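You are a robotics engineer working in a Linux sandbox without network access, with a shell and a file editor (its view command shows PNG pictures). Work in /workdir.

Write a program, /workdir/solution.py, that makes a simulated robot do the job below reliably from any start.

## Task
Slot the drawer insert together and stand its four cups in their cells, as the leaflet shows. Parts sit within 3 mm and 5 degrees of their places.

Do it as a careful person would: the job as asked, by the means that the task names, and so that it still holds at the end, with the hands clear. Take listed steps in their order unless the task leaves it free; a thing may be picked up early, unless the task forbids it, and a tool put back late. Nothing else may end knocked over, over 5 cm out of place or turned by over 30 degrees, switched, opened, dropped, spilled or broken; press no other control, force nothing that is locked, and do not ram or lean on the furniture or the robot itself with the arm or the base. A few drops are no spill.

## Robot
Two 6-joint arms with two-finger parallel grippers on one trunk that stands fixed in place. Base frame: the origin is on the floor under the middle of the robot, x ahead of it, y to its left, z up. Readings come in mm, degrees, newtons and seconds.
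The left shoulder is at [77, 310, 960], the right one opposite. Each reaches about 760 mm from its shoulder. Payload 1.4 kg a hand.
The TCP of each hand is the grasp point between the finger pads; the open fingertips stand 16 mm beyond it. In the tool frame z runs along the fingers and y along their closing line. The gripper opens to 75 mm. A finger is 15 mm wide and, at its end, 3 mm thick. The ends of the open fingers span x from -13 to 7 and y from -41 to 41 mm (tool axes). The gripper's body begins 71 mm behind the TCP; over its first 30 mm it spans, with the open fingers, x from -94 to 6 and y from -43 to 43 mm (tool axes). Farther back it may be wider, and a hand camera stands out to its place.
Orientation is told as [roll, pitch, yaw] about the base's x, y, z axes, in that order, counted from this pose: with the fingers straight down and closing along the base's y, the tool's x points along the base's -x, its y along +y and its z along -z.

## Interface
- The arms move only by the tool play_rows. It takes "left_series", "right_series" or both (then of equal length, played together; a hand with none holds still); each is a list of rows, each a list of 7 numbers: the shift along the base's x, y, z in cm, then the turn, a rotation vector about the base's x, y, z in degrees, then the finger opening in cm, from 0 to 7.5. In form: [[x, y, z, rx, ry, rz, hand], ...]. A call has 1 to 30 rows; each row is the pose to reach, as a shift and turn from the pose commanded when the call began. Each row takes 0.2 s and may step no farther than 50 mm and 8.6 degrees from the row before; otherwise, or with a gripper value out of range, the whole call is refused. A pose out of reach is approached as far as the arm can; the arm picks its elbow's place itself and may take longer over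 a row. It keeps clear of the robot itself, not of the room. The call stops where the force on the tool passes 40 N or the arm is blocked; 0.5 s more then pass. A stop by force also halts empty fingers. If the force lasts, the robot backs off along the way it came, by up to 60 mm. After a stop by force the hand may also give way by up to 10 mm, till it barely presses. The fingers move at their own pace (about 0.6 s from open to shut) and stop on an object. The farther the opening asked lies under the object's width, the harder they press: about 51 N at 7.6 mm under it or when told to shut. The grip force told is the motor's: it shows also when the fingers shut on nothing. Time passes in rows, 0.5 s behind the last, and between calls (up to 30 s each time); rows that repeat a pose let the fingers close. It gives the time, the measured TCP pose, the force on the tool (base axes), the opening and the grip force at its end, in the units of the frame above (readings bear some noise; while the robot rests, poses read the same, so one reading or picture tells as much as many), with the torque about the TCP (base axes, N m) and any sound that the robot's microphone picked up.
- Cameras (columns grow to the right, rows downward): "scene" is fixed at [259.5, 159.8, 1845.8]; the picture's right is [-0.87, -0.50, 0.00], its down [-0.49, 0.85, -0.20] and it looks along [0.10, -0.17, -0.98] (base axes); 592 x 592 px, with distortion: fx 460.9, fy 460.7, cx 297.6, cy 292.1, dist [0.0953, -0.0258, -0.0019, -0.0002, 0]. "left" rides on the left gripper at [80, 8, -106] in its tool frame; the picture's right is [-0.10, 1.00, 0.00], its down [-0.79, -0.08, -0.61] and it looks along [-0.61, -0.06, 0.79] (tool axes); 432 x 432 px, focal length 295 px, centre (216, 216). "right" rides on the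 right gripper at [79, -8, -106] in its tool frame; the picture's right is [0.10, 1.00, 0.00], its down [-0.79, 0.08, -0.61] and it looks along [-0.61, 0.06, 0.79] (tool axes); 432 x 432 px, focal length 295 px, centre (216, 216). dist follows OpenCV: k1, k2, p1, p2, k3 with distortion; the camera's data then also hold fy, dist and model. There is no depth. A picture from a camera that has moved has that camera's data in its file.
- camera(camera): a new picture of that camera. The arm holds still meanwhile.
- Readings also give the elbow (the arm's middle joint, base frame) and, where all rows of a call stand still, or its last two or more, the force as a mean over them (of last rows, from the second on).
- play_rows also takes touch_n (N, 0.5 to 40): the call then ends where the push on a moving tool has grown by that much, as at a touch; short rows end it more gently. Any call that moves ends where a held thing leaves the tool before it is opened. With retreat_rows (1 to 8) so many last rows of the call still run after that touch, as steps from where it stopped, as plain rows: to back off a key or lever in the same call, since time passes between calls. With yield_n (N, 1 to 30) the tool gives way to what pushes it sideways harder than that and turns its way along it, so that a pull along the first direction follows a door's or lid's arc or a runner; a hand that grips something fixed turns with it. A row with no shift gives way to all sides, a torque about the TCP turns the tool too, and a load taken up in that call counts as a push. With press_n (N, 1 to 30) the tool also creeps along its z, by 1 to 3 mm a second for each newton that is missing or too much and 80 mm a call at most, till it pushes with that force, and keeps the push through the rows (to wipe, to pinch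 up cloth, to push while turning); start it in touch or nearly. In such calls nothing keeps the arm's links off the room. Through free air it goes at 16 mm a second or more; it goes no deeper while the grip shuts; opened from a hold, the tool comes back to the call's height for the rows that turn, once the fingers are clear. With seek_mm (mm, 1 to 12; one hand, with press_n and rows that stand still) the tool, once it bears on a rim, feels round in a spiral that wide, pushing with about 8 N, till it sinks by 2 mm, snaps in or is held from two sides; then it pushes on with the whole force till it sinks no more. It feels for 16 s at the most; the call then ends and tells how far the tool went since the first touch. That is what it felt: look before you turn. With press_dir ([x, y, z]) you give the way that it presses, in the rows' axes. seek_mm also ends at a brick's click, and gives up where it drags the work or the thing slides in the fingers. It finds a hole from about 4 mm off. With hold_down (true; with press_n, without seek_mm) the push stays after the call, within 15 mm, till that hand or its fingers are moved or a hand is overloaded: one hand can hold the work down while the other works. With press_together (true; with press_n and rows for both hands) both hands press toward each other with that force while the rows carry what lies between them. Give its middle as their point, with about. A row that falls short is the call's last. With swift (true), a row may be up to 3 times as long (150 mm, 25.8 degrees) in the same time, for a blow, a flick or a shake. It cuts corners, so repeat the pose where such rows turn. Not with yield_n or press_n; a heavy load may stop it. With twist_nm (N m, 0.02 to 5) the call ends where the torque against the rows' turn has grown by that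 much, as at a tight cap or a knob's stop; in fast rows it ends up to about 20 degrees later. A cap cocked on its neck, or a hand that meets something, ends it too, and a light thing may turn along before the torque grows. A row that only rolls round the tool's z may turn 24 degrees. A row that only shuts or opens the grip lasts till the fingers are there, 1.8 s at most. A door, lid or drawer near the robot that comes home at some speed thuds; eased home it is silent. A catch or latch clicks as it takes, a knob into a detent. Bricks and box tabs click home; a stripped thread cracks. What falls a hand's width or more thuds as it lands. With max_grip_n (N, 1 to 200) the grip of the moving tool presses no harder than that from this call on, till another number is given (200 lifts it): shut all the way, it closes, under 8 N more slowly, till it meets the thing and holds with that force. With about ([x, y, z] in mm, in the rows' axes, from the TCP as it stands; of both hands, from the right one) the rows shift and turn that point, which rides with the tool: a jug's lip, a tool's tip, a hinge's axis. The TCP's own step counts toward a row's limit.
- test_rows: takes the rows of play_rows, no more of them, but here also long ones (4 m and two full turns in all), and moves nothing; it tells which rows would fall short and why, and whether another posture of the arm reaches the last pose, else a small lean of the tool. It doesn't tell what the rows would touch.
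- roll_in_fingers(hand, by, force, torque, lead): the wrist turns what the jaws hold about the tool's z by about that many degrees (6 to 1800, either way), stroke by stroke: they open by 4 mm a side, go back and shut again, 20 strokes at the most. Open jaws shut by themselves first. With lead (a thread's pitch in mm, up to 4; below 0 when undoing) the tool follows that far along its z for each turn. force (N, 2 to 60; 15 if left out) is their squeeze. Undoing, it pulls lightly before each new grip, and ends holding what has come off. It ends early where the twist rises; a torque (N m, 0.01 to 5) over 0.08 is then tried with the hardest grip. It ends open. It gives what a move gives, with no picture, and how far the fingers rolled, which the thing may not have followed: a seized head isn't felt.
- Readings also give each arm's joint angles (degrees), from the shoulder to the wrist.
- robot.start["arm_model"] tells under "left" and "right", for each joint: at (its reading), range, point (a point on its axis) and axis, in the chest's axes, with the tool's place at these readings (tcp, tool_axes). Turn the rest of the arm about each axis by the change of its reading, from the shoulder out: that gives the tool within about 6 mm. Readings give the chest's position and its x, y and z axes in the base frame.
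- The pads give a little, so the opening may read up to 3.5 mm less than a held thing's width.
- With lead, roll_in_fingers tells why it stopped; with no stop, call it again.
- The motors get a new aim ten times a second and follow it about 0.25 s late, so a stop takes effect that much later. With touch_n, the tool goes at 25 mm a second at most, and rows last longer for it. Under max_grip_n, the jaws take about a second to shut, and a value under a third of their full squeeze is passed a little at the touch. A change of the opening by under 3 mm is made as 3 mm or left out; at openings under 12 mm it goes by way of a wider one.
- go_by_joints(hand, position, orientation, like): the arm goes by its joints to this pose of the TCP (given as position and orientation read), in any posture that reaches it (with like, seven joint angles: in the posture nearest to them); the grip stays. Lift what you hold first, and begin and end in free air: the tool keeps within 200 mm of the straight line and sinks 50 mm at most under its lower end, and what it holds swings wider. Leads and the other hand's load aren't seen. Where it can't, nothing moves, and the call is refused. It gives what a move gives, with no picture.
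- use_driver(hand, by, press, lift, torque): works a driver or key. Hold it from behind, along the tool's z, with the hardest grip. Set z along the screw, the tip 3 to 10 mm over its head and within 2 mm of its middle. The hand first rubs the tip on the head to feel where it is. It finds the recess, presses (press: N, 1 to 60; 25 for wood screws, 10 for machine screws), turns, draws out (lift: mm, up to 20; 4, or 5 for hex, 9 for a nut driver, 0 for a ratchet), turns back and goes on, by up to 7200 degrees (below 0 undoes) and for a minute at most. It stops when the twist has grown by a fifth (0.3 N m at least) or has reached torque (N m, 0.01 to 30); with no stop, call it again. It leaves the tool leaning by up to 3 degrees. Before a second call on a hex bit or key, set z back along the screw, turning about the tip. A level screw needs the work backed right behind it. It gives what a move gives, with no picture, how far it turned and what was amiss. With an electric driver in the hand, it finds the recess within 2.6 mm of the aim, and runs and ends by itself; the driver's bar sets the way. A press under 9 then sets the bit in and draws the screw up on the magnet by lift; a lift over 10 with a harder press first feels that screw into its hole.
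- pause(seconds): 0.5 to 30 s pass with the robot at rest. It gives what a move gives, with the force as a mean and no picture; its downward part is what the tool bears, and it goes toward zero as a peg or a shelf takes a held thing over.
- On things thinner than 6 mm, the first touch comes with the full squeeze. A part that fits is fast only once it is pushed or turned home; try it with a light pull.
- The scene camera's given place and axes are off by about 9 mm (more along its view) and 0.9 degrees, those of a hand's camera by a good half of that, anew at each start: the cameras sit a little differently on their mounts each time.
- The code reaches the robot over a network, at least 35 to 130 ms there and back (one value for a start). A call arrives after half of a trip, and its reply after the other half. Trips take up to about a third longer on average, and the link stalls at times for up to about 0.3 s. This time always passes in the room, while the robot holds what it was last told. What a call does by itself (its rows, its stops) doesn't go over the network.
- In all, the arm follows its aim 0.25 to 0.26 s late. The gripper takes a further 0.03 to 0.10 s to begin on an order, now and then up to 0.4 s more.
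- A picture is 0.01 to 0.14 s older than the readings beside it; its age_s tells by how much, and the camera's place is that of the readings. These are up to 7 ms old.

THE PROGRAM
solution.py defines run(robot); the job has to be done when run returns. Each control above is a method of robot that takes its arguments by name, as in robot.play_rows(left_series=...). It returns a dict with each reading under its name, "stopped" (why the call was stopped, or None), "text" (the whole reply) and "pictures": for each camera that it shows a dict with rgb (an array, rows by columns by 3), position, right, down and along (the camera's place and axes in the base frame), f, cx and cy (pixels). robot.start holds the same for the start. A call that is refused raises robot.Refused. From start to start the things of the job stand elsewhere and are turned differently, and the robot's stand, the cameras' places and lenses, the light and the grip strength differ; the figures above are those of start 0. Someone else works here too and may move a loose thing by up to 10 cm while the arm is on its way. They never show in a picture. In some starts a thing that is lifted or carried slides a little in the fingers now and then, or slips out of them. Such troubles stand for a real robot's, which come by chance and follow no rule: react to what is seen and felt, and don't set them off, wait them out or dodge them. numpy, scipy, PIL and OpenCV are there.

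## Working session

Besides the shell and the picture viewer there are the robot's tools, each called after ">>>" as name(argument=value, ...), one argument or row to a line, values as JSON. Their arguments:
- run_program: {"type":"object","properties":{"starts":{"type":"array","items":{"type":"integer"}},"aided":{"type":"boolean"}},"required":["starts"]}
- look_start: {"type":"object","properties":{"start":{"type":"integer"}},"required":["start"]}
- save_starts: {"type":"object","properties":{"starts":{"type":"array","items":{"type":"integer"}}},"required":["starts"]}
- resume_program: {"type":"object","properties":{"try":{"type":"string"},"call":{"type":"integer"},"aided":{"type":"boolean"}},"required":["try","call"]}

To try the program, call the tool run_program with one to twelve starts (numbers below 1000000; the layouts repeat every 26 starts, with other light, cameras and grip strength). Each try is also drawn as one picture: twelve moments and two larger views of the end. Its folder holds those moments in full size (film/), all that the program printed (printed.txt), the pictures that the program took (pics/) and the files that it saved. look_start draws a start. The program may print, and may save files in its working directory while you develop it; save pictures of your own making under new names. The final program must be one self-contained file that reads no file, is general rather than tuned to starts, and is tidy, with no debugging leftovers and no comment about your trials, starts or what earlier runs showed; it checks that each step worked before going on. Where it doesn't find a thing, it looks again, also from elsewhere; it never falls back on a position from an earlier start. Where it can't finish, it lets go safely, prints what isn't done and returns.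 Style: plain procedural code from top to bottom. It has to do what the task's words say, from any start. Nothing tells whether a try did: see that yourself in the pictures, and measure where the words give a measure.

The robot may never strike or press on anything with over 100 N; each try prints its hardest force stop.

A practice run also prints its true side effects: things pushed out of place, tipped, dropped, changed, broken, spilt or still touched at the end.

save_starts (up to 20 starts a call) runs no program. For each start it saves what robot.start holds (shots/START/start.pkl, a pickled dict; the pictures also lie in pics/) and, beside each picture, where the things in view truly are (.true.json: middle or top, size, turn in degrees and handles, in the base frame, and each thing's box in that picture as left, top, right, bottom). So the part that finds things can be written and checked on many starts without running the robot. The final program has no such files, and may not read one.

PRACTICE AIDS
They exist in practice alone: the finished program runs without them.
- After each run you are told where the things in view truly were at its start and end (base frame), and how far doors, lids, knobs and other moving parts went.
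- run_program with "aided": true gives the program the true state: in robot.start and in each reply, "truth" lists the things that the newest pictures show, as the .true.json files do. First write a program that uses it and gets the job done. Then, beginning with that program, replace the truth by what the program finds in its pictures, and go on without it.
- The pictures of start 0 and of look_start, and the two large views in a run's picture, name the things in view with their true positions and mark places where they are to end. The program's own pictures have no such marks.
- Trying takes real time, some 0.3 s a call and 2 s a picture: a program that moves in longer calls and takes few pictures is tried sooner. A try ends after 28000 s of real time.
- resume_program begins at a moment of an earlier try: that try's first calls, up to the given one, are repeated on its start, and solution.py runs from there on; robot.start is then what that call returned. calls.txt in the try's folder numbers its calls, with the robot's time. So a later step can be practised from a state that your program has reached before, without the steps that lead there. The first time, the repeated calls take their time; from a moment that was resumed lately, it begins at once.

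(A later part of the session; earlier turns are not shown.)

```bash
cd /workdir && sed -n 740,1170p solution.py
```

```text
    if fit and fit["missed"]:
        names = [name for name in names if name not in fit["missed"]]
        fit = match(view, names) if names else None
    if not fit or not fit["seen"]:
        return []
    accept(fit)
    return fit["seen"]


def look(hand, *names):
    return observe(snap(hand), names)


# ---------------------------------------------------------------- moving

# How far each joint's command has to lead before the joint follows, going up and going down.
FRICTION = np.array([[0.4, 1.15, 0.75, 0.65, 0.65, 0.7], [0.4, 1.65, 0.9, 0.75, 0.7, 0.65]])


def arms_met():
    return "other arm" in now["reply"]["text"]


def play(commands, **options):
    """Play lists of commanded poses, one list a hand. False if the robot stopped short."""
    length = max(len(poses) for poses in commands.values())
    tracks = {hand: [arms[hand]["command"]] for hand in commands}
    for k in range(length):
        steps = {hand: (tracks[hand][-1], poses[min(k, len(poses) - 1)]) for hand, poses in commands.items()}
        n = int(max(max(norm(difference(*s)[:3]) / 48, norm(difference(*s)[3:]) / 8.3) for s in steps.values())) + 1
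        for hand, (a, b) in steps.items():
            tracks[hand] += [between(a, b, (i + 1) / n) for i in range(n)]
    for first in range(1, len(next(iter(tracks.values()))), 30):
        series = {}
        for hand, track in tracks.items():
            origin = arms[hand]["command"]
            series[hand + "_series"] = [[*map(float, (T[:3, 3] - origin[:3, 3]) / 10),
                                         *map(float, turn_vector(T[:3, :3] @ origin[:3, :3].T)),
                                         float(arms[hand]["opening"]) / 10] for T in track[first:first + 30]]
        reply = now["robot"].play_rows(**series, **options)
        for hand, track in tracks.items():
            arms[hand]["command"] = track[first:first + 30][-1]
        take_readings(reply)
        if "left the tool" in (reply["stopped"] or ""):
            take_readings(now["robot"].pause(seconds=1.5))
        if arms_met():
            now["berth"] = min(now["berth"] + 8, 120)
        cut_short = reply["stopped"] or "out of reach" in reply["text"]
        for hand in HANDS if reply["stopped"] else tracks if cut_short else ():
            arm = arms[hand]
            lead = np.clip(solve_joints(hand, arm["command"])[0] - arm["q"], -arm["band"][1], arm["band"][0])
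            arm.update(command=chain(hand, arm["q"] + lead * (not reply["stopped"]))[2], adrift=True)
        check_holds()
        if cut_short:
            return False
    return True


def check_holds():
    for hand in HANDS:
        name = arms[hand]["holds"]
        if name and arms[hand]["gap"] < size_of(name)[1]:
            arms[hand].update(holds=None, lost=name)
            put(name, None, where(name), np.zeros(6))
            things[name]["known"] = False
            raise Mishap(f"the {name} slipped out of the {hand} hand")


def follow(paths, free=True):
    """Move along lists of joint angles, leading each joint by its friction.

    In free air, what is left over at the end corrects the friction, or after a stop the command itself.
    """
    commands, ends = {}, {}
    for hand, path in paths.items():
        arm = arms[hand]
        up, down = arm["band"]
        lead = np.clip(solve_joints(hand, arm["command"])[0] - arm["q"], -down, up)
        path = np.vstack([path, path[-1], path[-1]])
        turning_point, direction, commands[hand] = arm["q"], np.zeros(6), []
        for k, q in enumerate(path):
            step = path[min(k + 1, len(path) - 1)] - turning_point
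            moves = (step * direction > 0) | (np.abs(step) > 0.07)
            direction = np.where(moves, np.sign(step), direction)
            turning_point = turning_point + moves * step
            lead = np.where(direction > 0, up, np.where(direction < 0, -down, lead))
            aim = np.where(direction != 0, q, arm["q"]) + lead
            commands[hand].append(chain(hand, aim)[2])
        ends[hand] = (arm["q"], aim, direction)
    done = play(commands)
    for hand, (before, aim, direction) in ends.items() if done and free else ():
        arm = arms[hand]
        if arm["adrift"]:
            lead = np.where(direction > 0, arm["band"][0], -arm["band"][1])
            arm.update(command=chain(hand, np.where(direction != 0, arm["q"] + lead, aim))[2], adrift=False)
            continue
        for j in np.flatnonzero(direction):
            band, way = arm["band"], int(direction[j] < 0)
            share = 0.3 if abs(arm["q"][j] - before[j]) > 10 else 0.6
            band[way, j] += share * (direction[j] * (aim[j] - arm["q"][j]) - band[way, j])
        arm["band"] = np.clip(arm["band"], 0.3 * FRICTION, 1.7 * FRICTION + 0.2)
    return done


def within_range(q):
    return np.clip(q, JOINT_LOW - [0, 0, 4, 1, 1, 2], JOINT_HIGH + 1)


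def eased(n):
    return (1 - np.cos(np.pi * np.arange(1, n + 1) / n)) / 2


def back_off(hand):
    play({hand: [pose([0, 40 * SIDE[hand], 15]) @ arms[hand]["command"]]})


def slide(hand, *goals, pace=10, free=True):
    """Move the tool on straight lines through true poses, by about pace mm a row. An idle arm makes way for it."""
    for _ in range(3):
        path, start = [], where(hand)
        for goal in goals:
            d = difference(start, goal)
            sweep = np.abs(joints_for(hand, goal)[0] - joints_for(hand, start)[0]).max()
            n = int(max(norm(d[:3]) + 3 * norm(d[3:]), 5 * sweep) / pace) + 1
            path += [joints_for(hand, between(start, goal, share))[0] for share in eased(n)]
            start = goal
        if follow({hand: within_range(path)}, free) or not arms_met() or arms[OTHER[hand]]["holds"]:
            return
        back_off(OTHER[hand])


def settle(hand, goal, within=1.2, tries=4):
    """Close the last millimetres to a true pose."""
    for _ in range(tries):
        d = difference(where(hand), goal)
        if norm(d[:3]) < within and norm(d[3:]) < 0.35 * within:
            break
        slide(hand, goal, pace=6)


def set_opening(hand, opening, force=None):
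    if opening != arms[hand]["opening"]:
        arms[hand]["opening"] = opening
        play({hand: [arms[hand]["command"]] * (8 if force else 5)}, **({"max_grip_n": force} if force else {}))


# ---------------------------------------------------------------- keeping clear

TALLEST = 72   # nothing that the hands pass over stands higher
HAND_BALLS = np.array([[0, 0, 0, 25], [-12, 0, -38, 48], [-44, 0, -88, 66], [-44, 0, -160, 52], [30, 0, -112, 30], [80, 0, -106, 34]])


def reachable(hand, T, stretch=502):
    q, reach = joints_for(hand, T)
    return reach < stretch and (q > JOINT_LOW).all() and (q < JOINT_HIGH).all()


def drawn_in(hand, T):
    """The pose, brought nearer to the shoulder if it is too far out."""
    inward = (shoulder_axis(hand) - T[:3, 3]) * [1, 1, 0]
    return pose(inward / norm(inward) * max(0, 1.1 * (joints_for(hand, T)[1] - 500))) @ T


def load_points(hand):
    """Points along the lower and upper side of what the hand holds, in the tool's axes."""
    name = arms[hand]["holds"]
    if not name:
        return np.zeros((0, 3))
    half, _, height = size_of(name)
    return carry(inv(where(hand)) @ where(name), [[x, 0, z] for x in np.linspace(-half, half, 7) for z in (0, height)])


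def arm_balls(hand, T):
    """Balls that cover the arm and its load with the tool at T, each as middle and radius."""
    joints = chain(hand, solve_joints(hand, T)[0])[1]
    links = [[*(a + share * (b - a)), 48] for a, b in zip(joints[1:3], joints[2:4]) for share in (0.25, 0.5, 0.75, 1)]
    load = carry(T, load_points(hand))
    return np.vstack([np.c_[carry(T, HAND_BALLS[:, :3]), HAND_BALLS[:, 3]], links, np.c_[load, np.full(len(load), 25)]])


def fine_balls(hand, T, gap):
    """Small balls along the fingers and the gripper's lower side, and one round the camera."""
    share = np.linspace(0, 1, 6)[:, None]
    finger = np.vstack([(1 - share) * [x, gap / 2 + 1, 15, 2] + share * [far, gap / 2 + 9, -62, 9] for x, far in ((4, 6), (-6, -52))])
    body = [[x, y, -80, 18] for x in (-88, -44, 0) for y in (-40, 0, 40)]
    balls = np.vstack([finger, finger * [1, -1, 1, 1], body, [86, 8 * SIDE[hand], -117, 20]])
    return np.c_[carry(T, balls[:, :3]), balls[:, 3]]


def clearance(balls, others):
    return (norm(balls[:, None, :3] - others[:, :3], axis=2) - balls[:, 3:] - others[:, 3]).min()


def room(balls, ignore):
    """The least distance between some balls and the known things."""
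    gaps = []
    for name, T in solids(now["x"]).items():
        if name not in ignore:
            boxes, points = things[name]["shape"]["boxes"], carry(inv(T), balls[:, :3])
            outside = np.maximum(np.maximum(boxes[:, 0::2].min(0) - points, points - boxes[:, 1::2].max(0)), 0)
            gaps.append((norm(outside, axis=1) - balls[:, 3]).min())
    return min(gaps)


def rest_pose(hand):
    return tool_pose((280, 450 * SIDE[hand], TABLE_Z + 250), 0, 5)


def best_way(hand, start, T):
    """A path of joint angles to a true pose, over the things and past the other arm, and its margin."""
    end, others, load = joints_for(hand, T)[0], arm_balls(OTHER[hand], where(OTHER[hand])), load_points(hand)
    rows = int(max(norm(chain(hand, start)[2][:3, 3] - T[:3, 3]) / 28, np.abs(end - start).max() / 5)) + 3
    other_holds = bool(arms[OTHER[hand]]["holds"])
    ways = []
    for up, back in ((0, 0), (40, 0), (100, 0), (40, 90), (150, 90)):
        path, margins = [], []
        for share in [0, *eased(rows + (up + back) // 15)]:
            arch = np.sin(np.pi * share) ** 0.6 if 0 < share < 1 else 0
            bent = pose([-back * arch, 0, up * arch]) @ chain(hand, start + share * (end - start))[2]
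            path.append(within_range(solve_joints(hand, bent)[0]))
            tool = true_tool(hand, path[-1], now["x"])
            balls = fine_balls(hand, tool, arms[hand]["gap"])
            lowest = np.r_[balls[:, 2] - balls[:, 3], carry(tool, load)[:, 2]].min()
            apart = clearance(arm_balls(hand, tool), others) + 28 * other_holds
            margins.append([lowest - TABLE_Z - TALLEST - 15, apart - now["berth"]])
        excused = np.minimum(np.minimum(margins[0], np.multiply(margins[-1], [1, other_holds])) - 2, 0)
        ways.append(((margins - excused).min(), path[1:]))
        if ways[-1][0] >= 0:
            break
    return max(ways, key=lambda way: way[0])


def travel(hand, T):
    """Go through free air to a true pose; if the other arm is in the way, go round or park it."""
    mover = hand if arms[OTHER[hand]]["holds"] else OTHER[hand]
    for stopped_before in (False, True):
        margin, path = best_way(hand, arms[hand]["q"], T)
        if margin < 0 or stopped_before:
            follow({mover: best_way(mover, arms[mover]["q"], rest_pose(mover))[1]})
            margin, path = best_way(hand, arms[hand]["q"], T)
        if margin > -20 and follow({hand: path}):
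            return
        if arms_met():
            back_off(hand)
    raise Mishap(f"the {hand} arm's way is blocked")


def view_pose(hand, target, yaw, slant, distance):
    """The tool's pose from which its camera sees the target, at that slant from the vertical, clear of the fingers."""
    sight = tool_pose((0, 0, 0), yaw, slant)[:3, 2]
    return tool_pose(target - distance * sight, yaw, slant - 24) @ pose([-80, -8 * SIDE[hand], 106])


def go_to_view(hand, points, yaw, slant, distance, busy=()):
    """Go to the pose nearest to the wished view that sees the points past the other arm's busy poses."""
    points = np.atleast_2d(points)
    others = np.vstack([arm_balls(OTHER[hand], T) for T in busy or [rest_pose(OTHER[hand])]])
    changes = [(a, b, c) for a in range(-75, 76, 15) for b in range(-30, 31, 10) for c in range(0, 241, 40)]
    for a, b, c in sorted(changes, key=lambda v: norm(np.divide(v, [30, 15, 70]) - now["variation"])):
        T = view_pose(hand, points.mean(0), yaw + a, slant + b, distance + c)
        if not 20 < slant + b < 72 or T[2, 3] < TABLE_Z + 125 or T[0, 3] < 200:
            continue
        if not reachable(hand, T, 495) or solve_joints(hand, T)[1] < 235:
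            continue
        lens = carry(T, [80, 0, -106])
        sights = np.array([[*(lens + share * (p - lens)), 0] for p in points for share in np.arange(0.2, 0.7, 0.1)])
        if clearance(arm_balls(hand, T), others) > now["berth"] and clearance(sights, others) > 0:
            return travel(hand, T)
    raise Mishap("there is no place to look from")


# ---------------------------------------------------------------- spotting things in a picture


def tones_at(view, points):
    """Logarithms of the picture's colours at a grid of points; hidden ones get the usual tone."""
    points = carry(inv(where(view["camera"])), points)
    pixels = project(view["picture"], points).astype(np.float32)
    hidden = cv2.remap(view["mask"].astype(np.uint8), pixels, None, cv2.INTER_NEAREST, borderValue=1) > 0
    tones = np.log(cv2.remap(view["rgb"], pixels, None, cv2.INTER_LINEAR) + 15)
    hidden |= points[..., 2] < 20
    if not hidden.all():
        tones[hidden] = np.median(tones[~hidden], 0)
    return tones


def stencil(inner, outer, yaw, radius, cell):
    """A filter that takes the mean over some rectangles, less the mean over the rest of some larger ones."""
    grid = np.arange(-radius, radius + 0.01, cell / 2)
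    points = np.stack(np.meshgrid(grid, grid, [0.0], indexing="ij"), -1).reshape(-1, 3) @ turn([0, 0, yaw])
    core, rest = (inside(np.array([[*r, -1, 1] for r in group], float), points) for group in (inner, outer))
    rest &= ~core
    weights = (core / core.sum() - rest / rest.sum()).reshape(len(grid), -1)
    return 4 * cv2.GaussianBlur(weights, (3, 3), 0)[::2, ::2].astype(np.float32)


def scan(view, heights, region, channel, patterns, yaws, number, apart):
    """The best places for patterns that all show at these heights over the table: score, x, y and yaw."""
    reach = max(np.hypot(max(map(abs, r[:2])), max(map(abs, r[2:]))) for _, outer in patterns for r in outer)
    cell = 1 if reach < 100 else 2
    radius = int(reach / cell + 1) * cell
    xs, ys = (np.arange(low - radius, high + radius, cell) for low, high in (region[:2], region[2:]))
    planes = [np.stack(np.meshgrid(xs, ys, [TABLE_Z + z], indexing="ij"), -1)[:, :, 0] for z in heights]
    plan = np.mean([tones_at(view, plane) @ channel for plane in planes], 0).astype(np.float32)
    scores = np.array([np.min([cv2.matchTemplate(plan, stencil(*pattern, yaw, radius, cell), cv2.TM_CCORR)
                               for pattern in patterns], 0) for yaw in yaws])
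    best, found = scores.max(0), []
    for _ in range(number):
        i, j = np.unravel_index(best.argmax(), best.shape)
        found.append((best[i, j], region[0] + cell * i, region[2] + cell * j, yaws[scores[:, i, j].argmax()]))
        cv2.circle(best, (int(j), int(i)), int(apart / cell), -9, -1)
    return found


def square(x, y):
    return [(-x, x, -y, y)]


def set_on_table(name, x, y, yaw, spread, turn_spread):
    put(name, None, pose([x, y, TABLE_Z], [0, 0, yaw]), [spread, spread, 0.1, 0.03, 0.03, turn_spread])


def try_places(view, name, places, spread, turn_spread, count):
    """Fit a thing at each of some places. Keep the best fit, or else count the thing as lost."""
    best = None
    for place in places:
        set_on_table(name, *place[-3:], spread, turn_spread)
        fit = match(view, [name])
        if fit and fit["count"] >= count and fit["share"] >= 0.55 and (best is None or fit["score"] > best[1]["score"]):
            best = place, fit
    if best:
        set_on_table(name, *best[0][-3:], spread, turn_spread)
        accept(best[1])
    things[name]["known"] = best is not None


def spot_frame(view):
    pattern = square(FRAME_X, FRAME_Y), square(FRAME_X + 16, FRAME_Y + 16)
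    found = scan(view, (0, FRAME_H), (340, 680, -280, 280), REDNESS, [pattern], np.arange(-30, 31, 3), 2, 30)
    try_places(view, "frame", found, 15, 3.5, 50)


def spot_rack(view):
    y = where("frame")[1, 3]
    tops = [(-size_of(name)[0], size_of(name)[0], RACK[name] - 3, RACK[name] + 3) for name in with_load("rack")[1:]]
    found = scan(view, [50], (400, 660, y + 140, y + 400), BRIGHTNESS, [(tops, square(150, 85))], np.arange(-10, 11, 2), 3, 22)
    try_places(view, "rack", found, 9, 3, 35)


def spot_holder(view):
    y = where("frame")[1, 3]
    blocks = [(x - 12, x + 12, -14, 14) for x in (-90, 90)], [(x - 22, x + 22, -20, 20) for x in (-90, 90)]
    found = scan(view, [12], (400, 660, y - 300, y - 100), BRIGHTNESS, [blocks], np.arange(-12, 13, 3), 3, 15)
    try_places(view, "holder", found, 8, 3, 25)


def spot_cups(view):
    """Look for the cups whose places are not known, by the four bright sides of their rims."""
    y = where("frame")[1, 3]
    bands = [((22.8, 26.4), (17, 29)), ((-26.4, -22.8), (-29, -17))]
    sides = [([(*rim, -18, 18)], [(*band, -18, 18)]) for rim, band in bands]
    sides += [([(-18, 18, *rim)], [(-18, 18, *band)]) for rim, band in bands]
    for score, u, v, yaw in scan(view, [CUP_H], (330, 860, y - 520, y + 60), BRIGHTNESS, sides, np.arange(0, 90, 6), 8, 45):
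        mouth = carry(pose([u, v, TABLE_Z], [0, 0, yaw]), corners([-12, 12, -12, 12, CUP_H - 8, CUP_H]))
        colour = "teal" if np.median(tones_at(view, mouth[None]) @ TEALNESS) > 0.2 else "white"
        missing = [name for name in CUPS if name.startswith(colour) and not known(name)]
        taken = [name for name in CUPS if known(name) and norm(where(name)[:2, 3] - [u, v]) < 45]
        if score > 0.11 and missing and not taken:
            try_places(view, missing[0], [(u, v, yaw)], 6, 5, 14)


def search(names, spot, hand, sights):
    """Look from one place after the other, at last with the scene camera, till the things are known.

    A sight is x, y, yaw, slant and distance.
    """
    for sight in [*sights, None]:
        if all(known(name) for name in names):
            return
        if arms[OTHER[hand]]["holds"]:
            travel(OTHER[hand], rest_pose(OTHER[hand]))
        if sight:
            go_to_view(hand, [*sight[:2], TABLE_Z + 45], *sight[2:])
        else:
            park()
        view = snap(hand if sight else "scene")
        observe(view, ["frame"])
        spot(view)
    if not all(known(name) for name in names):
        raise Mishap("cannot find the " + " and the ".join(name for name in names if not known(name)))


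def park():
    for hand in sorted(HANDS, key=lambda hand: where(hand)[0, 3]):
        travel(hand, rest_pose(hand))


def find_frame(hand):
    s = SIDE[hand]
    search(["frame"], spot_frame, hand, [(490, 110 * s, -15 * s, 36, 480), (490, 0, -40 * s, 40, 480), (490, -60 * s, -30 * s, 45, 560)])


def find_rack():
    y = where("frame")[1, 3] + 240
    search(["rack"], spot_rack, "left", [(510, y, -10, 35, 340), (510, y, -30, 30, 460), (510, y + 50, 15, 35, 460)])


def find_holder():
    y = where("frame")[1, 3] - 165
    search(["holder"], spot_holder, "right", [(510, y, 5, 35, 340), (510, y, 40, 35, 300), (510, y - 30, 0, 30, 460)])


def find_cups():
    y = where("frame")[1, 3] - 280
    search(CUPS, spot_cups, "right", [(450, y, 0, 24, 420), (670, y, 0, 40, 400), (690, y + 90, 25, 35, 330), (690, y - 90, -10, 35, 330),
                                      (430, y + 100, 25, 25, 330), (430, y - 100, -15, 25, 330), (560, y, 45, 35, 360)])


def find_front():
    """Tell by the grooves for the short dividers whether the frame's FRONT is the near or the far side."""
    votes = 0
    for hand, yaw in (("left", -40), ("right", 40), ("left", -70), ("right", 70)):
        go_to_view(hand, carry(where("frame"), [-20, 0, 40]), yaw, 42, 380)
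        view = snap(hand)
        if observe(view, ["frame"]):
            for facing in (1, -1):
                things["frame"]["shape"] = frame_shape(facing)
                fit = match(view, ["frame"])
                votes += facing * fit["score"] if fit else 0
        now["facing"] = 1 if votes >= 0 else -1
        things["frame"]["shape"] = frame_shape(now["facing"])
```

```bash
cd /workdir && sed -n 1170,1460p solution.py
```

```text
        things["frame"]["shape"] = frame_shape(now["facing"])
        if abs(votes) > 8:
            return
    things["frame"]["known"] = False
    raise Mishap("cannot tell the frame's front")


# ---------------------------------------------------------------- taking hold and letting go

def carrier(name):
    """The thing that stands on the table and bears this one, or else the thing itself."""
    parent = things[name]["parent"]
    return name if parent is None or parent in HANDS else parent


def close_on(hand, name, grip, hover, opening, widths, force):
    """Come down on a thing under the hand camera's guidance and shut the fingers; grip is the tool's pose on it."""
    def above(height):
        return drawn_in(hand, raised(where(name) @ grip, height))

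    set_opening(hand, 75)
    travel(hand, above(hover + 50))
    expected = where(name)
    look(hand, *dict.fromkeys([carrier(name), name]))
    slide(hand, above(hover))
    if name not in look(hand, *dict.fromkeys([carrier(name), name])):
        things[carrier(name)]["known"] = False
        raise Mishap(f"the {name} is not where it was")
    if norm(difference(expected, where(name))[:3]) > 25:
        raise Mishap(f"the {name} has moved")
    set_opening(hand, opening)
    settle(hand, above(hover))
    slide(hand, where(name) @ grip, pace=7)
    for within in (1.5, 3):
        settle(hand, where(name) @ grip, within, tries=3)
    miss = difference(where(name) @ grip, where(hand))
    if norm(miss[:3]) < 6:
        set_opening(hand, 0, force)
    if not min(widths) - 4 < arms[hand]["gap"] < max(widths) + 2:
        let_go(hand, opening)
        raise Mishap(f"the {hand} hand missed the {name}")


def take(hand, name, grip, hover, opening, force):
    """Grip a part by its two faces; the pads square it up between them."""
    close_on(hand, name, grip, hover, opening, [2 * size_of(name)[1]], force)
    parent = things[name]["parent"]
    if parent != "frame":
        things[name]["grip"] = hand, raised(grip, 2), hover, opening, force
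    if parent not in (*HANDS, "frame"):
        things[name]["places"] = [(parent, inv(where(parent)) @ where(name))]
    held = inv(where(hand)) @ where(name)
    across = np.array([0, np.sign(held[1, 1]), 0])
    along = held[:3, 0] * [1, 0, 1] / norm(held[::2, 0])
    put(name, hand, pose(held[:3, 3] * [1, 0, 1], np.array([along, across, np.cross(along, across)]).T), [1.5, 0.4, 1.5, 0.5, 0.8, 0.5])
    arms[hand]["holds"] = name


def rise(hand, height):
    slide(hand, raised(where(hand), 30), drawn_in(hand, raised(where(hand), height)), pace=12, free=False)


def let_go(hand, opening):
    arms[hand]["holds"] = None
    set_opening(hand, opening)
    rise(hand, 85)
    set_opening(hand, 75)


def tool_for(hand, T):
    """The tool's pose that brings what the hand holds to T."""
    return T @ inv(where(arms[hand]["holds"])) @ where(hand)


# ---------------------------------------------------------------- moving the frame

def shift_frame(x):
    """Slide the frame over the table by its near wall, between the rack and the bar's holder."""
    for _ in range(3):
        find_frame("left")
        goal = pose([x, clear_lane(x), TABLE_Z])
        hand = "left" if goal[1, 3] > 0 else "right"
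        travel(OTHER[hand], rest_pose(OTHER[hand]))
        close_on(hand, "frame", tool_pose((WALL / 2 - FRAME_X, 30.25 * now["facing"], 44), -90 * SIDE[hand], 15), 46, 36, [WALL], 200)
        grip = inv(where("frame")) @ where(hand)
        slide(hand, goal @ grip, pace=6, free=False)
        settle(hand, goal @ grip, within=2, tries=1)
        reached = where(hand) @ inv(grip)
        set_on_table("frame", *reached[:2, 3], heading(reached), 4, 2)
        let_go(hand, 36)
        go_to_view(hand, carry(where("frame"), [-20, 0, 40]), -40 * SIDE[hand], 42, 380)
        things["frame"]["known"] = "frame" in look(hand, "frame")
        miss = difference(goal, where("frame"))
        if known("frame") and norm(miss[:2]) < 12 and abs(miss[5]) < 3:
            return
    raise Mishap("the frame does not slide to its place")


def clear_lane(x):
    """The y at which the frame, at that x, has the most room between the things beside it."""
    sides = np.array([[u, v, 8, 0] for u in np.linspace(-FRAME_X, FRAME_X, 31) for v in (-FRAME_Y, FRAME_Y)])
    middle = (where("rack")[1, 3] - 82 + where("holder")[1, 3] + 14) / 2
    return max(middle + np.arange(-12, 13, 2), key=lambda y: room(sides + [x, y, TABLE_Z, 0], ["table", *with_load("frame")]))


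# ---------------------------------------------------------------- putting a part into the frame

def in_frame(x, y, z, yaw):
    """A pose that is told from the frame's FRONT, as the leaflet tells it."""
    return pose(r=[0, 0, 90 - 90 * now["facing"]]) @ pose([x, y, z], [0, 0, yaw])


def off_seat(name, seat):
    return difference(where("frame") @ seat, where(name))


def watch(name, hand):
    """Measure the held part against the frame with both cameras. Either may have slid a little."""
    sunk = name in CUPS and where(name)[2, 3] < TABLE_Z + FRAME_H - 6   # then too little of it shows
    allow_slide(name, *((0.3, 0.6) if sunk else (1, 25 / size_of(name)[0] + 0.6)))
    loosen("frame", [0.5, 0.5, 0, 0, 0, 0.15])
    seen = look(OTHER[hand], "frame", name) + look(hand, "frame", name)
    return "frame" in seen and name in seen


def foot_corners(name, T):
    """The corners of a part's foot, as seen from a pose in the frame."""
    half, thick, _ = size_of(name)
    return carry(inv(where("frame") @ T) @ where(name), corners([-half, half, -thick, thick, 0, 0]))


def too_high(name, T):
    return foot_corners(name, T)[:, 2].max()


def is_deep(name):
    """Whether a part is so far down in the frame that pulling it out might lift other things."""
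    return (np.abs(foot_corners(name, np.eye(4))) < [FRAME_X, FRAME_Y, FRAME_H - 14]).all()


def work_down(hand, name, T):
    """Lower the held part to a pose in the frame, rocking it if it sticks. True if it gets there."""
    for shifts in ([(0, 0, 0)], [(2, 1, -4), (-2, -1, -4), (0, 0, -4)]):
        slide(hand, *(tool_for(hand, where("frame") @ T @ pose(shift)) for shift in shifts), pace=4 / len(shifts), free=False)
        watch(name, hand)
        if too_high(name, T) < 7.5:
            return True
    return False


def lower_in(hand, name, steps):
    """Line the held part up at the first of some poses in the frame and lower it through the others."""
    for attempt in range(5):
        goal = tool_for(hand, where("frame") @ steps[0])
        slide(hand, goal)
        settle(hand, goal, tries=2)
        sure = watch(name, hand)
        miss = off_seat(name, steps[0])
        if attempt and sure and norm(miss[:3]) < 2.5 and norm(miss[3:]) < 1.5:
            break
    return sure and norm(miss[:3]) < 5 and (all(work_down(hand, name, T) for T in steps[1:]) or is_deep(name))


def centre(hand, name, seat):
    """Hold a cup in the middle of its cell, just over the floor, and with the fingertips clear of the walls."""
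    for _ in range(4):
        balls = fine_balls(hand, tool_for(hand, where("frame") @ seat), arms[hand]["gap"])
        goal = raised(seat, max(4, TABLE_Z + FRAME_H + 3 - (balls[:, 2] - balls[:, 3]).min()))
        settle(hand, tool_for(hand, where("frame") @ goal), within=1, tries=3)
        watch(name, hand)
        if norm(off_seat(name, seat)[:2]) < 1.1:
            return


def is_seated(name, seat, within):
    miss = off_seat(name, seat)
    return norm(miss[:2]) < within and too_high(name, seat) < within + 0.5 and norm(miss[3:]) < 4


def top_ends(name, T):
    half, _, height = size_of(name)
    return carry(T, [[-half, 0, height + 5], [half, 0, height + 5]])


def over_seat(hand, seat, height):
    """The tool's pose with the held part over its seat, at that height above the table."""
    return drawn_in(hand, tool_for(hand, raised(where("frame") @ seat, height - seat[2, 3])))


def bring_over(hand, name, seat):
    height = where(name)[2, 3] - TABLE_Z
    if height < 80:
        rise(hand, max(30, 90 - height))
    find_frame(OTHER[hand])
    travel(hand, over_seat(hand, seat, 100))


def post_watcher(hand, name, seat, askew):
    """Bring the other hand's camera to where it sees the held part and its seat. True if the frame is there."""
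    watcher, half = OTHER[hand], size_of(name)[0]
    yaw = -SIDE[watcher] * (askew + (20 if abs(seat[1, 0]) > 0.5 else 75))
    busy = [over_seat(hand, seat, height) for height in (100, seat[2, 3])]
    go_to_view(watcher, top_ends(name, where("frame") @ seat), yaw, 50, 240 + half / 2, busy)
    allow_slide(name, 3, 100 / half + 1)
    return "frame" in look(watcher, "frame", name) + look(hand, "frame", name)


def leave_in(hand, name, seat):
    drop = abs(too_high(name, seat))
    put(name, "frame", seat, [2.5, 2.5, 0.5, 0.3, 0.3, 1] if name in CUPS else [1, 1, 1.5 + drop / 2, 0.7, 0.5, 0.5])
    let_go(hand, 64 if name in CUPS else 22)


def release(hand, name, seat, within):
    """Set a part right in its seat, let go and measure it, if in doubt from more sides. True if it sits well."""
    if name in CUPS:
        centre(hand, name, seat)
    else:
        work_down(hand, name, raised(seat, -3))
    leave_in(hand, name, seat)
    seen = False
    for viewer, yaw in ((OTHER[hand], None), (hand, 40), (OTHER[hand], 40)):
        if yaw:
            go_to_view(viewer, top_ends(name, where(name)), -yaw * SIDE[viewer], 35, 220 + size_of(name)[0])
        seen |= name in look(viewer, "frame", name)
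        if seen and is_seated(name, seat, within):
            return True
    things[name]["known"] = seen
    if not seen:
        raise Mishap(f"the {name} did not stay in its place")
    return False


def insert(hand, name, seat, steps):
    """Put a part into its seat by some poses on the way.

    If it catches at the top, begin anew. If it sits badly in the end, grip it again and set it right where it is.
    """
    things[name]["places"][1:] = [("frame", seat)]
    within = 2.0
    for attempt in range(6):
        if not arms[hand]["holds"]:
            find_frame(hand)
            take(hand, name, *things[name]["grip"][1:])
        deep = is_deep(name)
        if not deep:
            bring_over(hand, name, seat)
        things["frame"]["known"] = post_watcher(hand, name, seat, 20 * (attempt % 2)) or deep
        if deep or known("frame") and lower_in(hand, name, [seat @ step for step in steps]):
            if release(hand, name, seat, within):
                return mark_done(name, seat)
            within += 0.3
    raise Mishap(f"the {name} does not go into its place")


def mark_done(name, seat):
    put(name, "frame", seat, np.zeros(6))
    now["done"][name] = seat


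def find_dropped(hand):
    """Withdraw a hand that has lost its part; look for the part where it came from or where it was to go."""
    name, arms[hand]["lost"] = arms[hand]["lost"], None
    let_go(hand, arms[hand]["opening"])
    last = where(name)
    parent, T = min(things[name]["places"], key=lambda place: norm((where(place[0]) @ place[1] - last)[:2, 3]))
    go_to_view(hand, top_ends(name, where(parent) @ T), -35 * SIDE[hand], 35, 240 + size_of(name)[0])
    put(name, parent, T, [5, 1, 0.5, 1.5, 0.3, 0.5] if parent else [8, 8, 0.1, 0.03, 0.03, 10])
    things[name]["known"] = name in look(hand, *dict.fromkeys([carrier(name), name]))
    if parent == "frame" and known(name) and is_seated(name, T, 2.2):
        mark_done(name, T)


# ---------------------------------------------------------------- dividers and bar

WORK_X = 435   # where both arms reach all of the frame
BOARDS = {"short 1": (SHORT_GROOVES[0], 0, FLOOR, 90), "short 2": (SHORT_GROOVES[1], 0, FLOOR, 90),
          "long 1": (0, LONG_GROOVES[0], FLOOR, 0), "long 2": (0, LONG_GROOVES[1], FLOOR, 0),
          "long 3": (0, LONG_GROOVES[2], FLOOR, 0), "bar": (BAR_X, 0, 32, 90)}


def board_grip(hand, name, seat, choices):
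    """The first grip, of some places along the board and leans, that leaves the arm bent over the seat."""
    grips = [tool_pose((x, 0, 31 if name == "bar" else 38), 0 if x < 0 else 180, lean) for x, lean in choices]
    return next((grip for grip in grips if reachable(hand, raised(where("frame") @ seat, 65) @ grip, 490)), grips[-1])


def hand_over(name, grip):
    """Pass a long divider from the left hand to the right one, which turns it end for end."""
    crosswise = pose([400, -15, TABLE_Z + 130], [0, 0, -90])
    travel("left", tool_for("left", crosswise))
```

```bash
cd /workdir && sed -n 1460,1750p solution.py
```

```text
    travel("left", tool_for("left", crosswise))
    go_to_view("right", carry(where(name), [20, 0, 30]), 25, 55, 300, [where("left")])
    allow_slide(name, 3, 2)
    look("right", name)
    take("right", name, grip, 42, 28, 200)
    arms["left"]["holds"] = None
    set_opening("left", 28)
    slide("left", pose([0, 40, 60]) @ where("left"))
    set_opening("left", 75)


def board_steps(name, seat, first):
    """One end goes in first and is set against the frame; then the other end comes down."""
    entry, slope = FRAME_H - seat[2, 3], size_of(name)[0] * np.radians(3)
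    steps = [(-1.3, entry + 6 + slope, 3), (-1.3, entry - 7 + slope, 3), (3, entry - 10 + slope, 3), (2, entry - 10, 0)]
    steps += [(0, lift, 0) for lift in (entry / 2 + 3, entry / 2 - 9) if lift < entry - 12]
    return [pose([first * shift, 0, lift], [0, first * tilt, 0]) for shift, lift, tilt in steps]


def fit_board(name):
    if name in now["done"]:
        return
    if not things[name]["known"]:
        raise Mishap(f"cannot find the {name}")
    lengthwise = name.startswith("long")
    turned = lengthwise and now["facing"] < 0
    hand = "right" if turned or name == "bar" else "left"
    seat = in_frame(*BOARDS[name])
    if not lengthwise:
        seat = pose(seat[:3, 3], [0, 0, -90 * SIDE[hand]])
    if things[name]["parent"] == "holder":
        find_holder()
        take("right", name, board_grip("right", name, seat, [(-30, 20), (-30, 28), (-88, 28)]), 62, 22, 200)
        rise("right", 110)
    elif things[name]["parent"] == "rack":
        find_rack()
        choices = [(-83, 28)] if turned else [(-35, 28), (-88, 28), (-88, 35)]
        take("left", name, board_grip("left", name, seat, choices), 42, 22, 200)
        rise("left", 110)
    if turned and arms["left"]["holds"]:
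        hand_over(name, board_grip("right", name, seat, [(46.5, 28), (108, 28)]))
    insert(hand, name, seat, board_steps(name, seat, -1 if lengthwise and not turned else 1))


# ---------------------------------------------------------------- cups

CELLS = [("teal", 109.5, 90.75), ("white", 109.5, -30.25), ("white", 46.5, 30.25), ("teal", 46.5, -90.75)]
LEANS = np.arange(10, 61, 5)
CUP_FORCE = 45


def cup_grip(lean):
    """The fingertips reach less far down the cup than it stands out of its cell."""
    sin, cos = np.sin(np.radians(lean)), np.cos(np.radians(lean))
    return tool_pose((-20 * sin, 0, CUP_H - 13.5 + 17 * cos + 5 * sin), 0, lean)


def cup_steps(hand, T):
    """The corner towards the arm dips into the cell at T and is set against its walls; then the cup is righted."""
    side = np.sign(carry(inv(T), shoulder_axis(hand))[1])
    corner = np.array([-CUP_FOOT, side * CUP_FOOT, 0])
    steps = [(3, 57, 7), (3, 45, 7), (-2.5, 45, 7), (-2, 37, 0), (0, 16, 0)]
    return [pose(corner + [shift, -side * shift, lift], [-side * tilt, -tilt, 0]) @ pose(-corner) for shift, lift, tilt in steps]


def grip_costs(hand, name, T, in_cell=False):
    """How awkward it is to hold the cup at T, for each of its sides and each lean of the hand."""
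    costs = np.full((4, len(LEANS)), np.inf)
    outward = T[:2, 3] - shoulder_axis(hand)[:2]
    for side in range(4):
        askew = abs(wrap(heading(T) + 90 * side - np.degrees(np.arctan2(outward[1], outward[0]))))
        cup = T @ pose(r=[0, 0, 90 * side])
        poses = [raised(cup, 8), cup @ cup_steps(hand, cup)[0], raised(cup, 39)] if in_cell else [cup]
        for k, lean in enumerate(LEANS if askew < 95 else ()):
            tools = [place @ cup_grip(lean) for place in poses]
            if all(reachable(hand, tool, 510) for tool in tools):
                stretch, space = joints_for(hand, tools[-1])[1], room(fine_balls(hand, tools[0], 72), [name])
                if space > 2:
                    costs[side, k] = (((lean - 22) / 20) ** 2 + (askew / 70) ** 2 + (max(0, stretch - 470) / 18) ** 2
                                      + (max(0, 14 - space) / 6) ** 2)
    return costs


def best_carry(starts, ends):
    """The least awkward way between two tables of costs: cost, hand, side at the start, side at the end, lean."""
    options = []
    for hand in starts:
        total = starts[hand][:, None] + ends[hand][None]
        first, last, k = np.unravel_index(total.argmin(), total.shape)
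        options.append((total.min(), hand, first, last, LEANS[k]))
    return min(options)


def free_spots(name):
    """Places on the table, right of the frame, where a part can be stood meanwhile; the roomiest first."""
    half, thick, _ = size_of(name)
    y = where("frame")[1, 3]
    line = [[x, 0, 10] for x in np.linspace(thick - half, half - thick, 9)]
    spots = [pose([u, v, TABLE_Z], [0, 0, yaw])
             for u in range(380, 601, 44) for v in y - np.arange(215, 316, 33) for yaw in (0, 30, 60)]
    spaces = [room(np.c_[carry(spot, line), np.full(9, 1.4 * thick)], [name, "table"]) for spot in spots]
    return [spots[k] for k in np.argsort(np.negative(spaces), kind="stable")
            if spaces[k] > 20 and carry(spots[k], line)[:, 0].min() > TABLE_EDGE + 30]


def plan_carry(name, seat):
    """How to carry the cup straight to its seat, or else to a spot from which it can be; then also that spot."""
    here = {hand: grip_costs(hand, name, where(name)) for hand in HANDS}
    if min(costs.min() for costs in here.values()) > 7.5:
        return None
    there = {hand: grip_costs(hand, name, where("frame") @ seat, True) for hand in HANDS}
    plans = [(*best_carry(here, there), None)]
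    for spot in free_spots(name):
        if min(plans, key=lambda plan: plan[0])[0] < 7:
            break
        between_stop = {hand: grip_costs(hand, name, spot) for hand in HANDS}
        first, second = best_carry(here, between_stop), best_carry(between_stop, there)
        plans.append((0.4 * first[0] + second[0] + 2, *first[1:], spot))
    plan = min(plans, key=lambda plan: plan[0])
    return plan[1:] if plan[0] < np.inf else None


def plan_drag(hand, name):
    """A pinch on the cup's near corners, which may be somewhat askew to its sides, and a shift towards the arm."""
    inward = (shoulder_axis(hand) - where(name)[:3, 3]) * [1, 1, 0]
    options = []
    for twist, overlap, lean, way, length in product(range(-30, 31, 10), (20, 15, 11, 8, 5), (46, 54, 62, 69), (0, -30, 30), (100, 60)):
        cost = (12 / overlap) ** 2 + (twist / 22) ** 2 + (lean / 67) ** 4 + abs(way) / 60 + 60 / length
        options.append((cost, twist, overlap, lean, pose(turn([0, 0, way]) @ inward * length / norm(inward))))
    for cost, twist, overlap, lean, shift in sorted(options, key=lambda option: option[0]):
        corner = np.sqrt(2) * (CUP_RIM - CUP_ROUND) * np.sin(np.radians(abs(twist) - 45))
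        grip = cup_grip(lean)
        grip[:2, 3] = corner + overlap - 18, 2 * np.sign(twist)
        for side in range(4):
            turned = pose(r=[0, 0, 90 * side + twist]) @ grip
            tool = where(name) @ turned
            if tool[:3, 2] @ inward < 0 and reachable(hand, tool, 508):
                balls = [fine_balls(hand, between(tool, shift @ tool, share), 75) for share in (0, 0.3, 0.6, 1)]
                if room(np.vstack([*balls, [*carry(shift @ where(name), [0, 0, 45]), 40]]), [name]) > 2:
                    return turned, shift
    raise Mishap(f"the {name} is out of reach")


def draw_near(hand, name):
    grip, shift = plan_drag(hand, name)
    close_on(hand, name, grip, 30, 75, [49, 64], 15)
    start, moved = where(hand), shift @ where(name)
    slide(hand, raised(shift @ start, 2), shift @ start, pace=5, free=False)
    set_on_table(name, *moved[:2, 3], heading(moved), 8, 12)
    let_go(hand, 75)


def set_down(hand, name, spot):
    travel(hand, drawn_in(hand, tool_for(hand, raised(spot, 100))))
    slide(hand, tool_for(hand, raised(spot, 16)))
    settle(hand, tool_for(hand, raised(spot, 16)), within=2, tries=1)
    slide(hand, tool_for(hand, raised(spot, -3)), pace=3, free=False)
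    set_on_table(name, *where(name)[:2, 3], heading(where(name)), 3, 3)
    let_go(hand, 2 * size_of(name)[1] + 20)


def set_aside(hand):
    """Leave what the hand holds in the frame if it is in it; else stand it on a free spot, or where it came from."""
    name = arms[hand]["holds"]
    if is_deep(name):
        return leave_in(hand, name, things[name]["places"][1][1])
    rise(hand, 40)
    sides = [spot @ pose(r=[0, 0, yaw]) for spot in free_spots(name) for yaw in range(0, 360, 90 if name in CUPS else 180)]
    for T in sides:
        if reachable(hand, tool_for(hand, T)) and room(fine_balls(hand, tool_for(hand, T), 72), [name]) > 5:
            return set_down(hand, name, T)
    parent, T = things[name]["places"][0]
    set_down(hand, name, where(parent) @ T)


def empty_hands():
    for hand in HANDS:
        if arms[hand]["holds"]:
            set_aside(hand)


def look_at_cup(name):
    """Measure a cup and its neighbours from close by."""
    middle = carry(where(name), [0, 0, CUP_H / 2])
    outward = middle - shoulder_axis("right")
    go_to_view("right", middle, np.degrees(np.arctan2(outward[1], outward[0])), 35, 250)
    view = snap("right")
    loose = [cup for cup in CUPS if cup not in now["done"] and norm(where(cup)[:2, 3] - middle[:2]) < 150]
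    for cup in loose:
        loosen(cup, [4, 4, 0, 0, 0, 6])
    if name not in observe(view, loose):
        things[name]["known"] = False
        spot_cups(view)
        raise Mishap(f"the {name} is not where it was")


def stand_cup(number):
    """Stand the nearest of the loose cups in the farthest free cell of its colour, so that that many are in."""
    for _ in range(5):
        if sum(cup in now["done"] for cup in CUPS) >= number:
            return
        empty_hands()
        for cup in with_load("frame"):
            if cup in CUPS and cup not in now["done"]:
                hand, seat = things[cup]["grip"][0], things[cup]["places"][1][1]
                return insert(hand, cup, seat, cup_steps(hand, where("frame") @ seat))
        find_cups()
        name = min((cup for cup in CUPS if cup not in now["done"]), key=lambda cup: norm(where(cup)[:3, 3] - shoulder_axis("right")))
        seats = [in_frame(x, y, FLOOR, 0) for colour, x, y in CELLS if name.startswith(colour)]
        seat = max((seat for seat in seats if all(norm(seat[:3, 3] - taken[:3, 3]) > 1 for taken in now["done"].values())),
                   key=lambda seat: seat[0, 3] + seat[1, 3])
        look_at_cup(name)
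        plan = plan_carry(name, seat)
        if plan is None:
            draw_near("right", name)
            continue
        hand, first, last, lean, spot = plan
        set_on_table(name, *where(name)[:2, 3], heading(where(name)) + 90 * first, 3, 3)
        take(hand, name, cup_grip(lean), 45, 72, CUP_FORCE)
        rise(hand, 105)
        look(hand, name)
        quarter = pose(r=[0, 0, 90 * last])
        if spot is None:
            return insert(hand, name, seat @ quarter, cup_steps(hand, where("frame") @ seat @ quarter))
        set_down(hand, name, spot @ quarter)
    raise Mishap(f"the {name} cannot be brought to its cell")


# ---------------------------------------------------------------- the job

def survey():
    for hand in HANDS:
        fit = match(snap(hand), [hand + " fingers"])
        if fit and fit["share"] > 0.55:
            accept(fit)
    spot_frame(snap("scene"))


def persist(step, *arguments):
    """Do a step, beginning it again after each mishap. False if it fails for good."""
    for attempt in range(5):
        now["variation"] = now["random"].normal(size=3) * 0.2 * attempt
        try:
            for hand in HANDS:
                if arms[hand]["lost"]:
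                    find_dropped(hand)
            step(*arguments)
            return True
        except (Mishap, now["robot"].Refused) as mishap:
            reason = mishap
    print(f"Gave up: {reason}.")
    return False


def find_parts():
    find_frame("left")
    find_front()
    find_rack()
    find_holder()
    find_cups()


def inspect():
    """Look the insert over from both sides, and strike off the parts that do not sit in their places."""
    find_frame("left")
    for name, seat in now["done"].items():
        put(name, "frame", seat, [2, 2, 0.5, 0.3, 0.3, 1] if name in CUPS else [0.7, 0.3, 1, 0.3, 0.3, 0.1])
    seen = []
    for hand in HANDS:
        go_to_view(hand, carry(where("frame"), [0, 0, FRAME_H]), -40 * SIDE[hand], 35, 340)
        seen += look(hand, "frame", *now["done"])
    now["done"] = {name: seat for name, seat in now["done"].items() if name in seen and is_seated(name, seat, 3)}


def run(robot):
    begin(robot)
    survey()
    if persist(find_parts):
        home = where("frame")[0, 3] - 15
        if persist(shift_frame, WORK_X) and all(persist(fit_board, name) for name in BOARDS):
            all(persist(stand_cup, number + 1) for number in range(len(CUPS)))
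        persist(empty_hands)
        persist(shift_frame, home)
        persist(inspect)
    persist(park)
    missing = [name for name in (*BOARDS, *CUPS) if name not in now["done"]]
    print(f"Not in place: {', '.join(missing)}." if missing else "All dividers, the bar and the cups are in their places.")
```

```bash
cd /workdir && awk 'length>124{print FILENAME":"FNR": "length": "$0}' src/[a-h]_*.py | grep -v "#DEV"; sed -n 1,8p src/f_find.py; cat dev/ed.py; cat dev/tr.py; ls runs | tail -3; ls runs/020_start259; cat runs/020_start259/printed.txt | tail -5
```

```text
src/b_shapes.py:109: 135:     edges = [(rim, [1, 0, 1], RIM_ROUND), (rim, [-1, 0, 1], RIM_ROUND), (base, [1, 0, -1], FOOT_ROUND), (corner, [1, 1, 0], CUP_ROUND)]
src/d_vision.py:29: 131:     rest = [GRIPPER_BODY, corners([-80, -8, -36, 36, -200, -110]), corners([-10, 98, -18, 18, -124, -90]) + [0, 8 * SIDE[hand], 0]]
src/d_vision.py:124: 125:     colour = cast(camera[:3, 3], rays(picture, beside) @ camera[:3, :3].T, {} if own_fingers else poses)[1].reshape(4, -1, 3)
src/d_vision.py:190: 130:             trials = np.vstack([best, np.repeat(best, 70, 0) + (jitter * np.minimum(0.5 * blur / np.sqrt(scales), 0.6)) @ ways.T])
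src/e_motion.py:138: 134: HAND_BALLS = np.array([[0, 0, 0, 25], [-12, 0, -38, 48], [-44, 0, -88, 66], [-44, 0, -160, 52], [30, 0, -112, 30], [80, 0, -106, 34]])
src/e_motion.py:172: 134:     finger = np.vstack([(1 - share) * [x, gap / 2 + 1, 15, 2] + share * [far, gap / 2 + 9, -62, 9] for x, far in ((4, 6), (-6, -52))])
src/f_find.py:75: 127:     found = scan(view, [50], (400, 660, y + 140, y + 400), BRIGHTNESS, [(tops, square(150, 85))], np.arange(-10, 11, 2), 3, 22)
src/f_find.py:130: 137:     search(["frame"], spot_frame, hand, [(490, 110 * s, -15 * s, 36, 480), (490, 0, -40 * s, 40, 480), (490, -60 * s, -30 * s, 45, 560)])
src/f_find.py:145: 138:     search(CUPS, spot_cups, "right", [(450, y, 0, 24, 420), (670, y, 0, 40, 400), (690, y + 90, 25, 35, 330), (690, y - 90, -10, 35, 330),
src/g_hand.py:49: 136:     put(name, hand, pose(held[:3, 3] * [1, 0, 1], np.array([along, across, np.cross(along, across)]).T), [1.5, 0.4, 1.5, 0.5, 0.8, 0.5])
src/g_hand.py:78: 134:         close_on(hand, "frame", tool_pose((WALL / 2 - FRAME_X, 30.25 * now["facing"], 44), -90 * SIDE[hand], 15), 46, 36, [WALL], 200)
src/g_hand.py:98: 126:     return max(middle + np.arange(-12, 13, 2), key=lambda y: room(sides + [x, y, TABLE_Z, 0], ["table", *with_load("frame")]))
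src/g_hand.py:140: 126:         slide(hand, *(tool_for(hand, where("frame") @ T @ pose(shift)) for shift in shifts), pace=4 / len(shifts), free=False)
src/h_job.py:80: 129:     return [pose(corner + [shift, -side * shift, lift], [-side * tilt, -tilt, 0]) @ pose(-corner) for shift, lift, tilt in steps]
src/h_job.py:145: 136:     for twist, overlap, lean, way, length in product(range(-30, 31, 10), (20, 15, 11, 8, 5), (46, 54, 62, 69), (0, -30, 30), (100, 60)):
src/h_job.py:227: 133:         name = min((cup for cup in CUPS if cup not in now["done"]), key=lambda cup: norm(where(cup)[:3, 3] - shoulder_axis("right")))
# ---------------------------------------------------------------- spotting things in a picture


def tones_at(view, points):
    """Logarithms of the picture's colours at a grid of points; hidden ones get the usual tone."""
    points = carry(inv(where(view["camera"])), points)
    pixels = project(view["picture"], points).astype(np.float32)
    hidden = cv2.remap(view["mask"].astype(np.uint8), pixels, None, cv2.INTER_NEAREST, borderValue=1) > 0
def sub(p,*pairs):
    p='/workdir/src/'+p; s=open(p).read()
    for a,b in pairs:
        assert a in s,(p,a); s=s.replace(a,b)
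    open(p,'w').write(s)
def cut(p,a,b,new):
    p='/workdir/src/'+p; s=open(p).read(); i=s.index(a); j=s.index(b,i) if b else len(s); open(p,'w').write(s[:i]+new+s[j:])
"""tr.py run: true cup offsets (aided runs) at the TRUTH moments"""
import sys,glob,re,pickle,numpy as np
np.set_printoptions(precision=1,suppress=True,linewidth=200)
CELLS=np.array([(109.5,90.75),(109.5,-30.25),(46.5,30.25),(46.5,-90.75)])
def things(rep):
    t=rep.get('truth'); return t['things'] if isinstance(t,dict) else t
def frame_of(T):
    """frame pose from the frame and the boards"""
    f=[t for t in T if t['name']=='insert frame']
    if not f: return None
    f=f[0]; c=np.array(f['centre'][:2]); a=np.radians(f['yaw']+90)
    A=[[1/.29,0,0],[0,1/.29,0],[0,0,1/np.radians(.29)]]; b=[0,0,0]
    R=np.array([[np.cos(a),-np.sin(a)],[np.sin(a),np.cos(a)]])
    for t in T:
        if t['name'] in('short divider','long divider') and abs(t['centre'][2]-771)<2:
            p=R.T@(t['centre'][:2]-c); dy=(t['yaw']-f['yaw']+45)%90-45
            A.append([0,0,1/np.radians(.35)]); b.append(np.radians(dy)/np.radians(.35))
            if t['name'][0]=='s':
                n=min((78,15),key=lambda v:abs(v-p[0])); A+= [[1/.4,0,0],[0,1/.6,n/.6]]; b+=[(p[0]-n)/.4,p[1]/.6]
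            else:
                n=min((-60.5,0,60.5),key=lambda v:abs(v-p[1])); A+=[[1/.6,0,-n/.6],[0,1/.4,0]]; b+=[p[0]/.6,(p[1]-n)/.4]
    d=np.linalg.lstsq(np.array(A),np.array(b),rcond=None)[0]; c=c+R@d[:2]; a+=d[2]
    return c,np.array([[np.cos(a),-np.sin(a)],[np.sin(a),np.cos(a)]])
def offsets(T):
    F=frame_of(T); out={}
    if F is None: return out
    for t in T:
        if 'cup' in t['name'] and 'insert' in t['name']:
            p=F[1].T@(t['centre'][:2]-F[0]); k=np.linalg.norm(CELLS-p,axis=1).argmin()
            if np.linalg.norm(CELLS[k]-p)<15: out[k]=np.r_[p-CELLS[k],t['centre'][2]-779,t['tilt']]
    return out
if __name__=='__main__':
  for d in sorted(glob.glob(f'/workdir/runs/{int(sys.argv[1]):03d}_start*')):
    s,calls=pickle.load(open(d+'/calls.pkl','rb')); L=open(d+'/log.txt').read().split('\n')
    rows={}; have=set(); cur=None; last=''
    for l in L:
        if 'centre' in l: last=re.sub(r'\s+',' ',l.split('centre')[1])
        if ' tilt ' in l: tl=re.sub(r'\s+',' ',l.split('tilt')[1])
        if 'SEAT' in l and 'cup' in l and cur is not None: rows[cur]['seat']=np.array([float(v) for v in re.search(r'cup \d \[(.*?)\]',l)[1].split()])[:2]
        m=re.match(r'\[(\d+) .*TRUTH (held|open|risen|before push|end)',l)
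        if m:
            o=offsets(things(calls[int(m[1])-1][2]))
            if m[2]=='held': cur=None; c0=last
            if m[2] in('held','open','risen'):
                new=[k for k in o if k not in have]
                if new: cur=new[0]; rows.setdefault(cur,{})[m[2]]=o[cur]; rows[cur]['vis']=c0; rows[cur]['tl']=tl
                if m[2]=='risen': have|=set(o)
            else:
                for k in o: rows.setdefault(k,{})[m[2]]=o[k]
    print('##',d.split('_')[-1])
    for k,r in sorted(rows.items()):
        print(k,'vis',r.get('vis'),'held',r.get('held'),'open',r.get('open',np.zeros(0))[:2],'risen',r.get('risen',np.zeros(0))[:2],'seat',r.get('seat'),'pre',r.get('before push',np.zeros(0))[:2],'end',r.get('end',np.zeros(0))[:2])
020_start254
020_start255
020_start259
calls.pkl
calls.txt
film
film.png
log.txt
pics
printed.txt
solution.py
All dividers, the bar and the cups are in their places.
```

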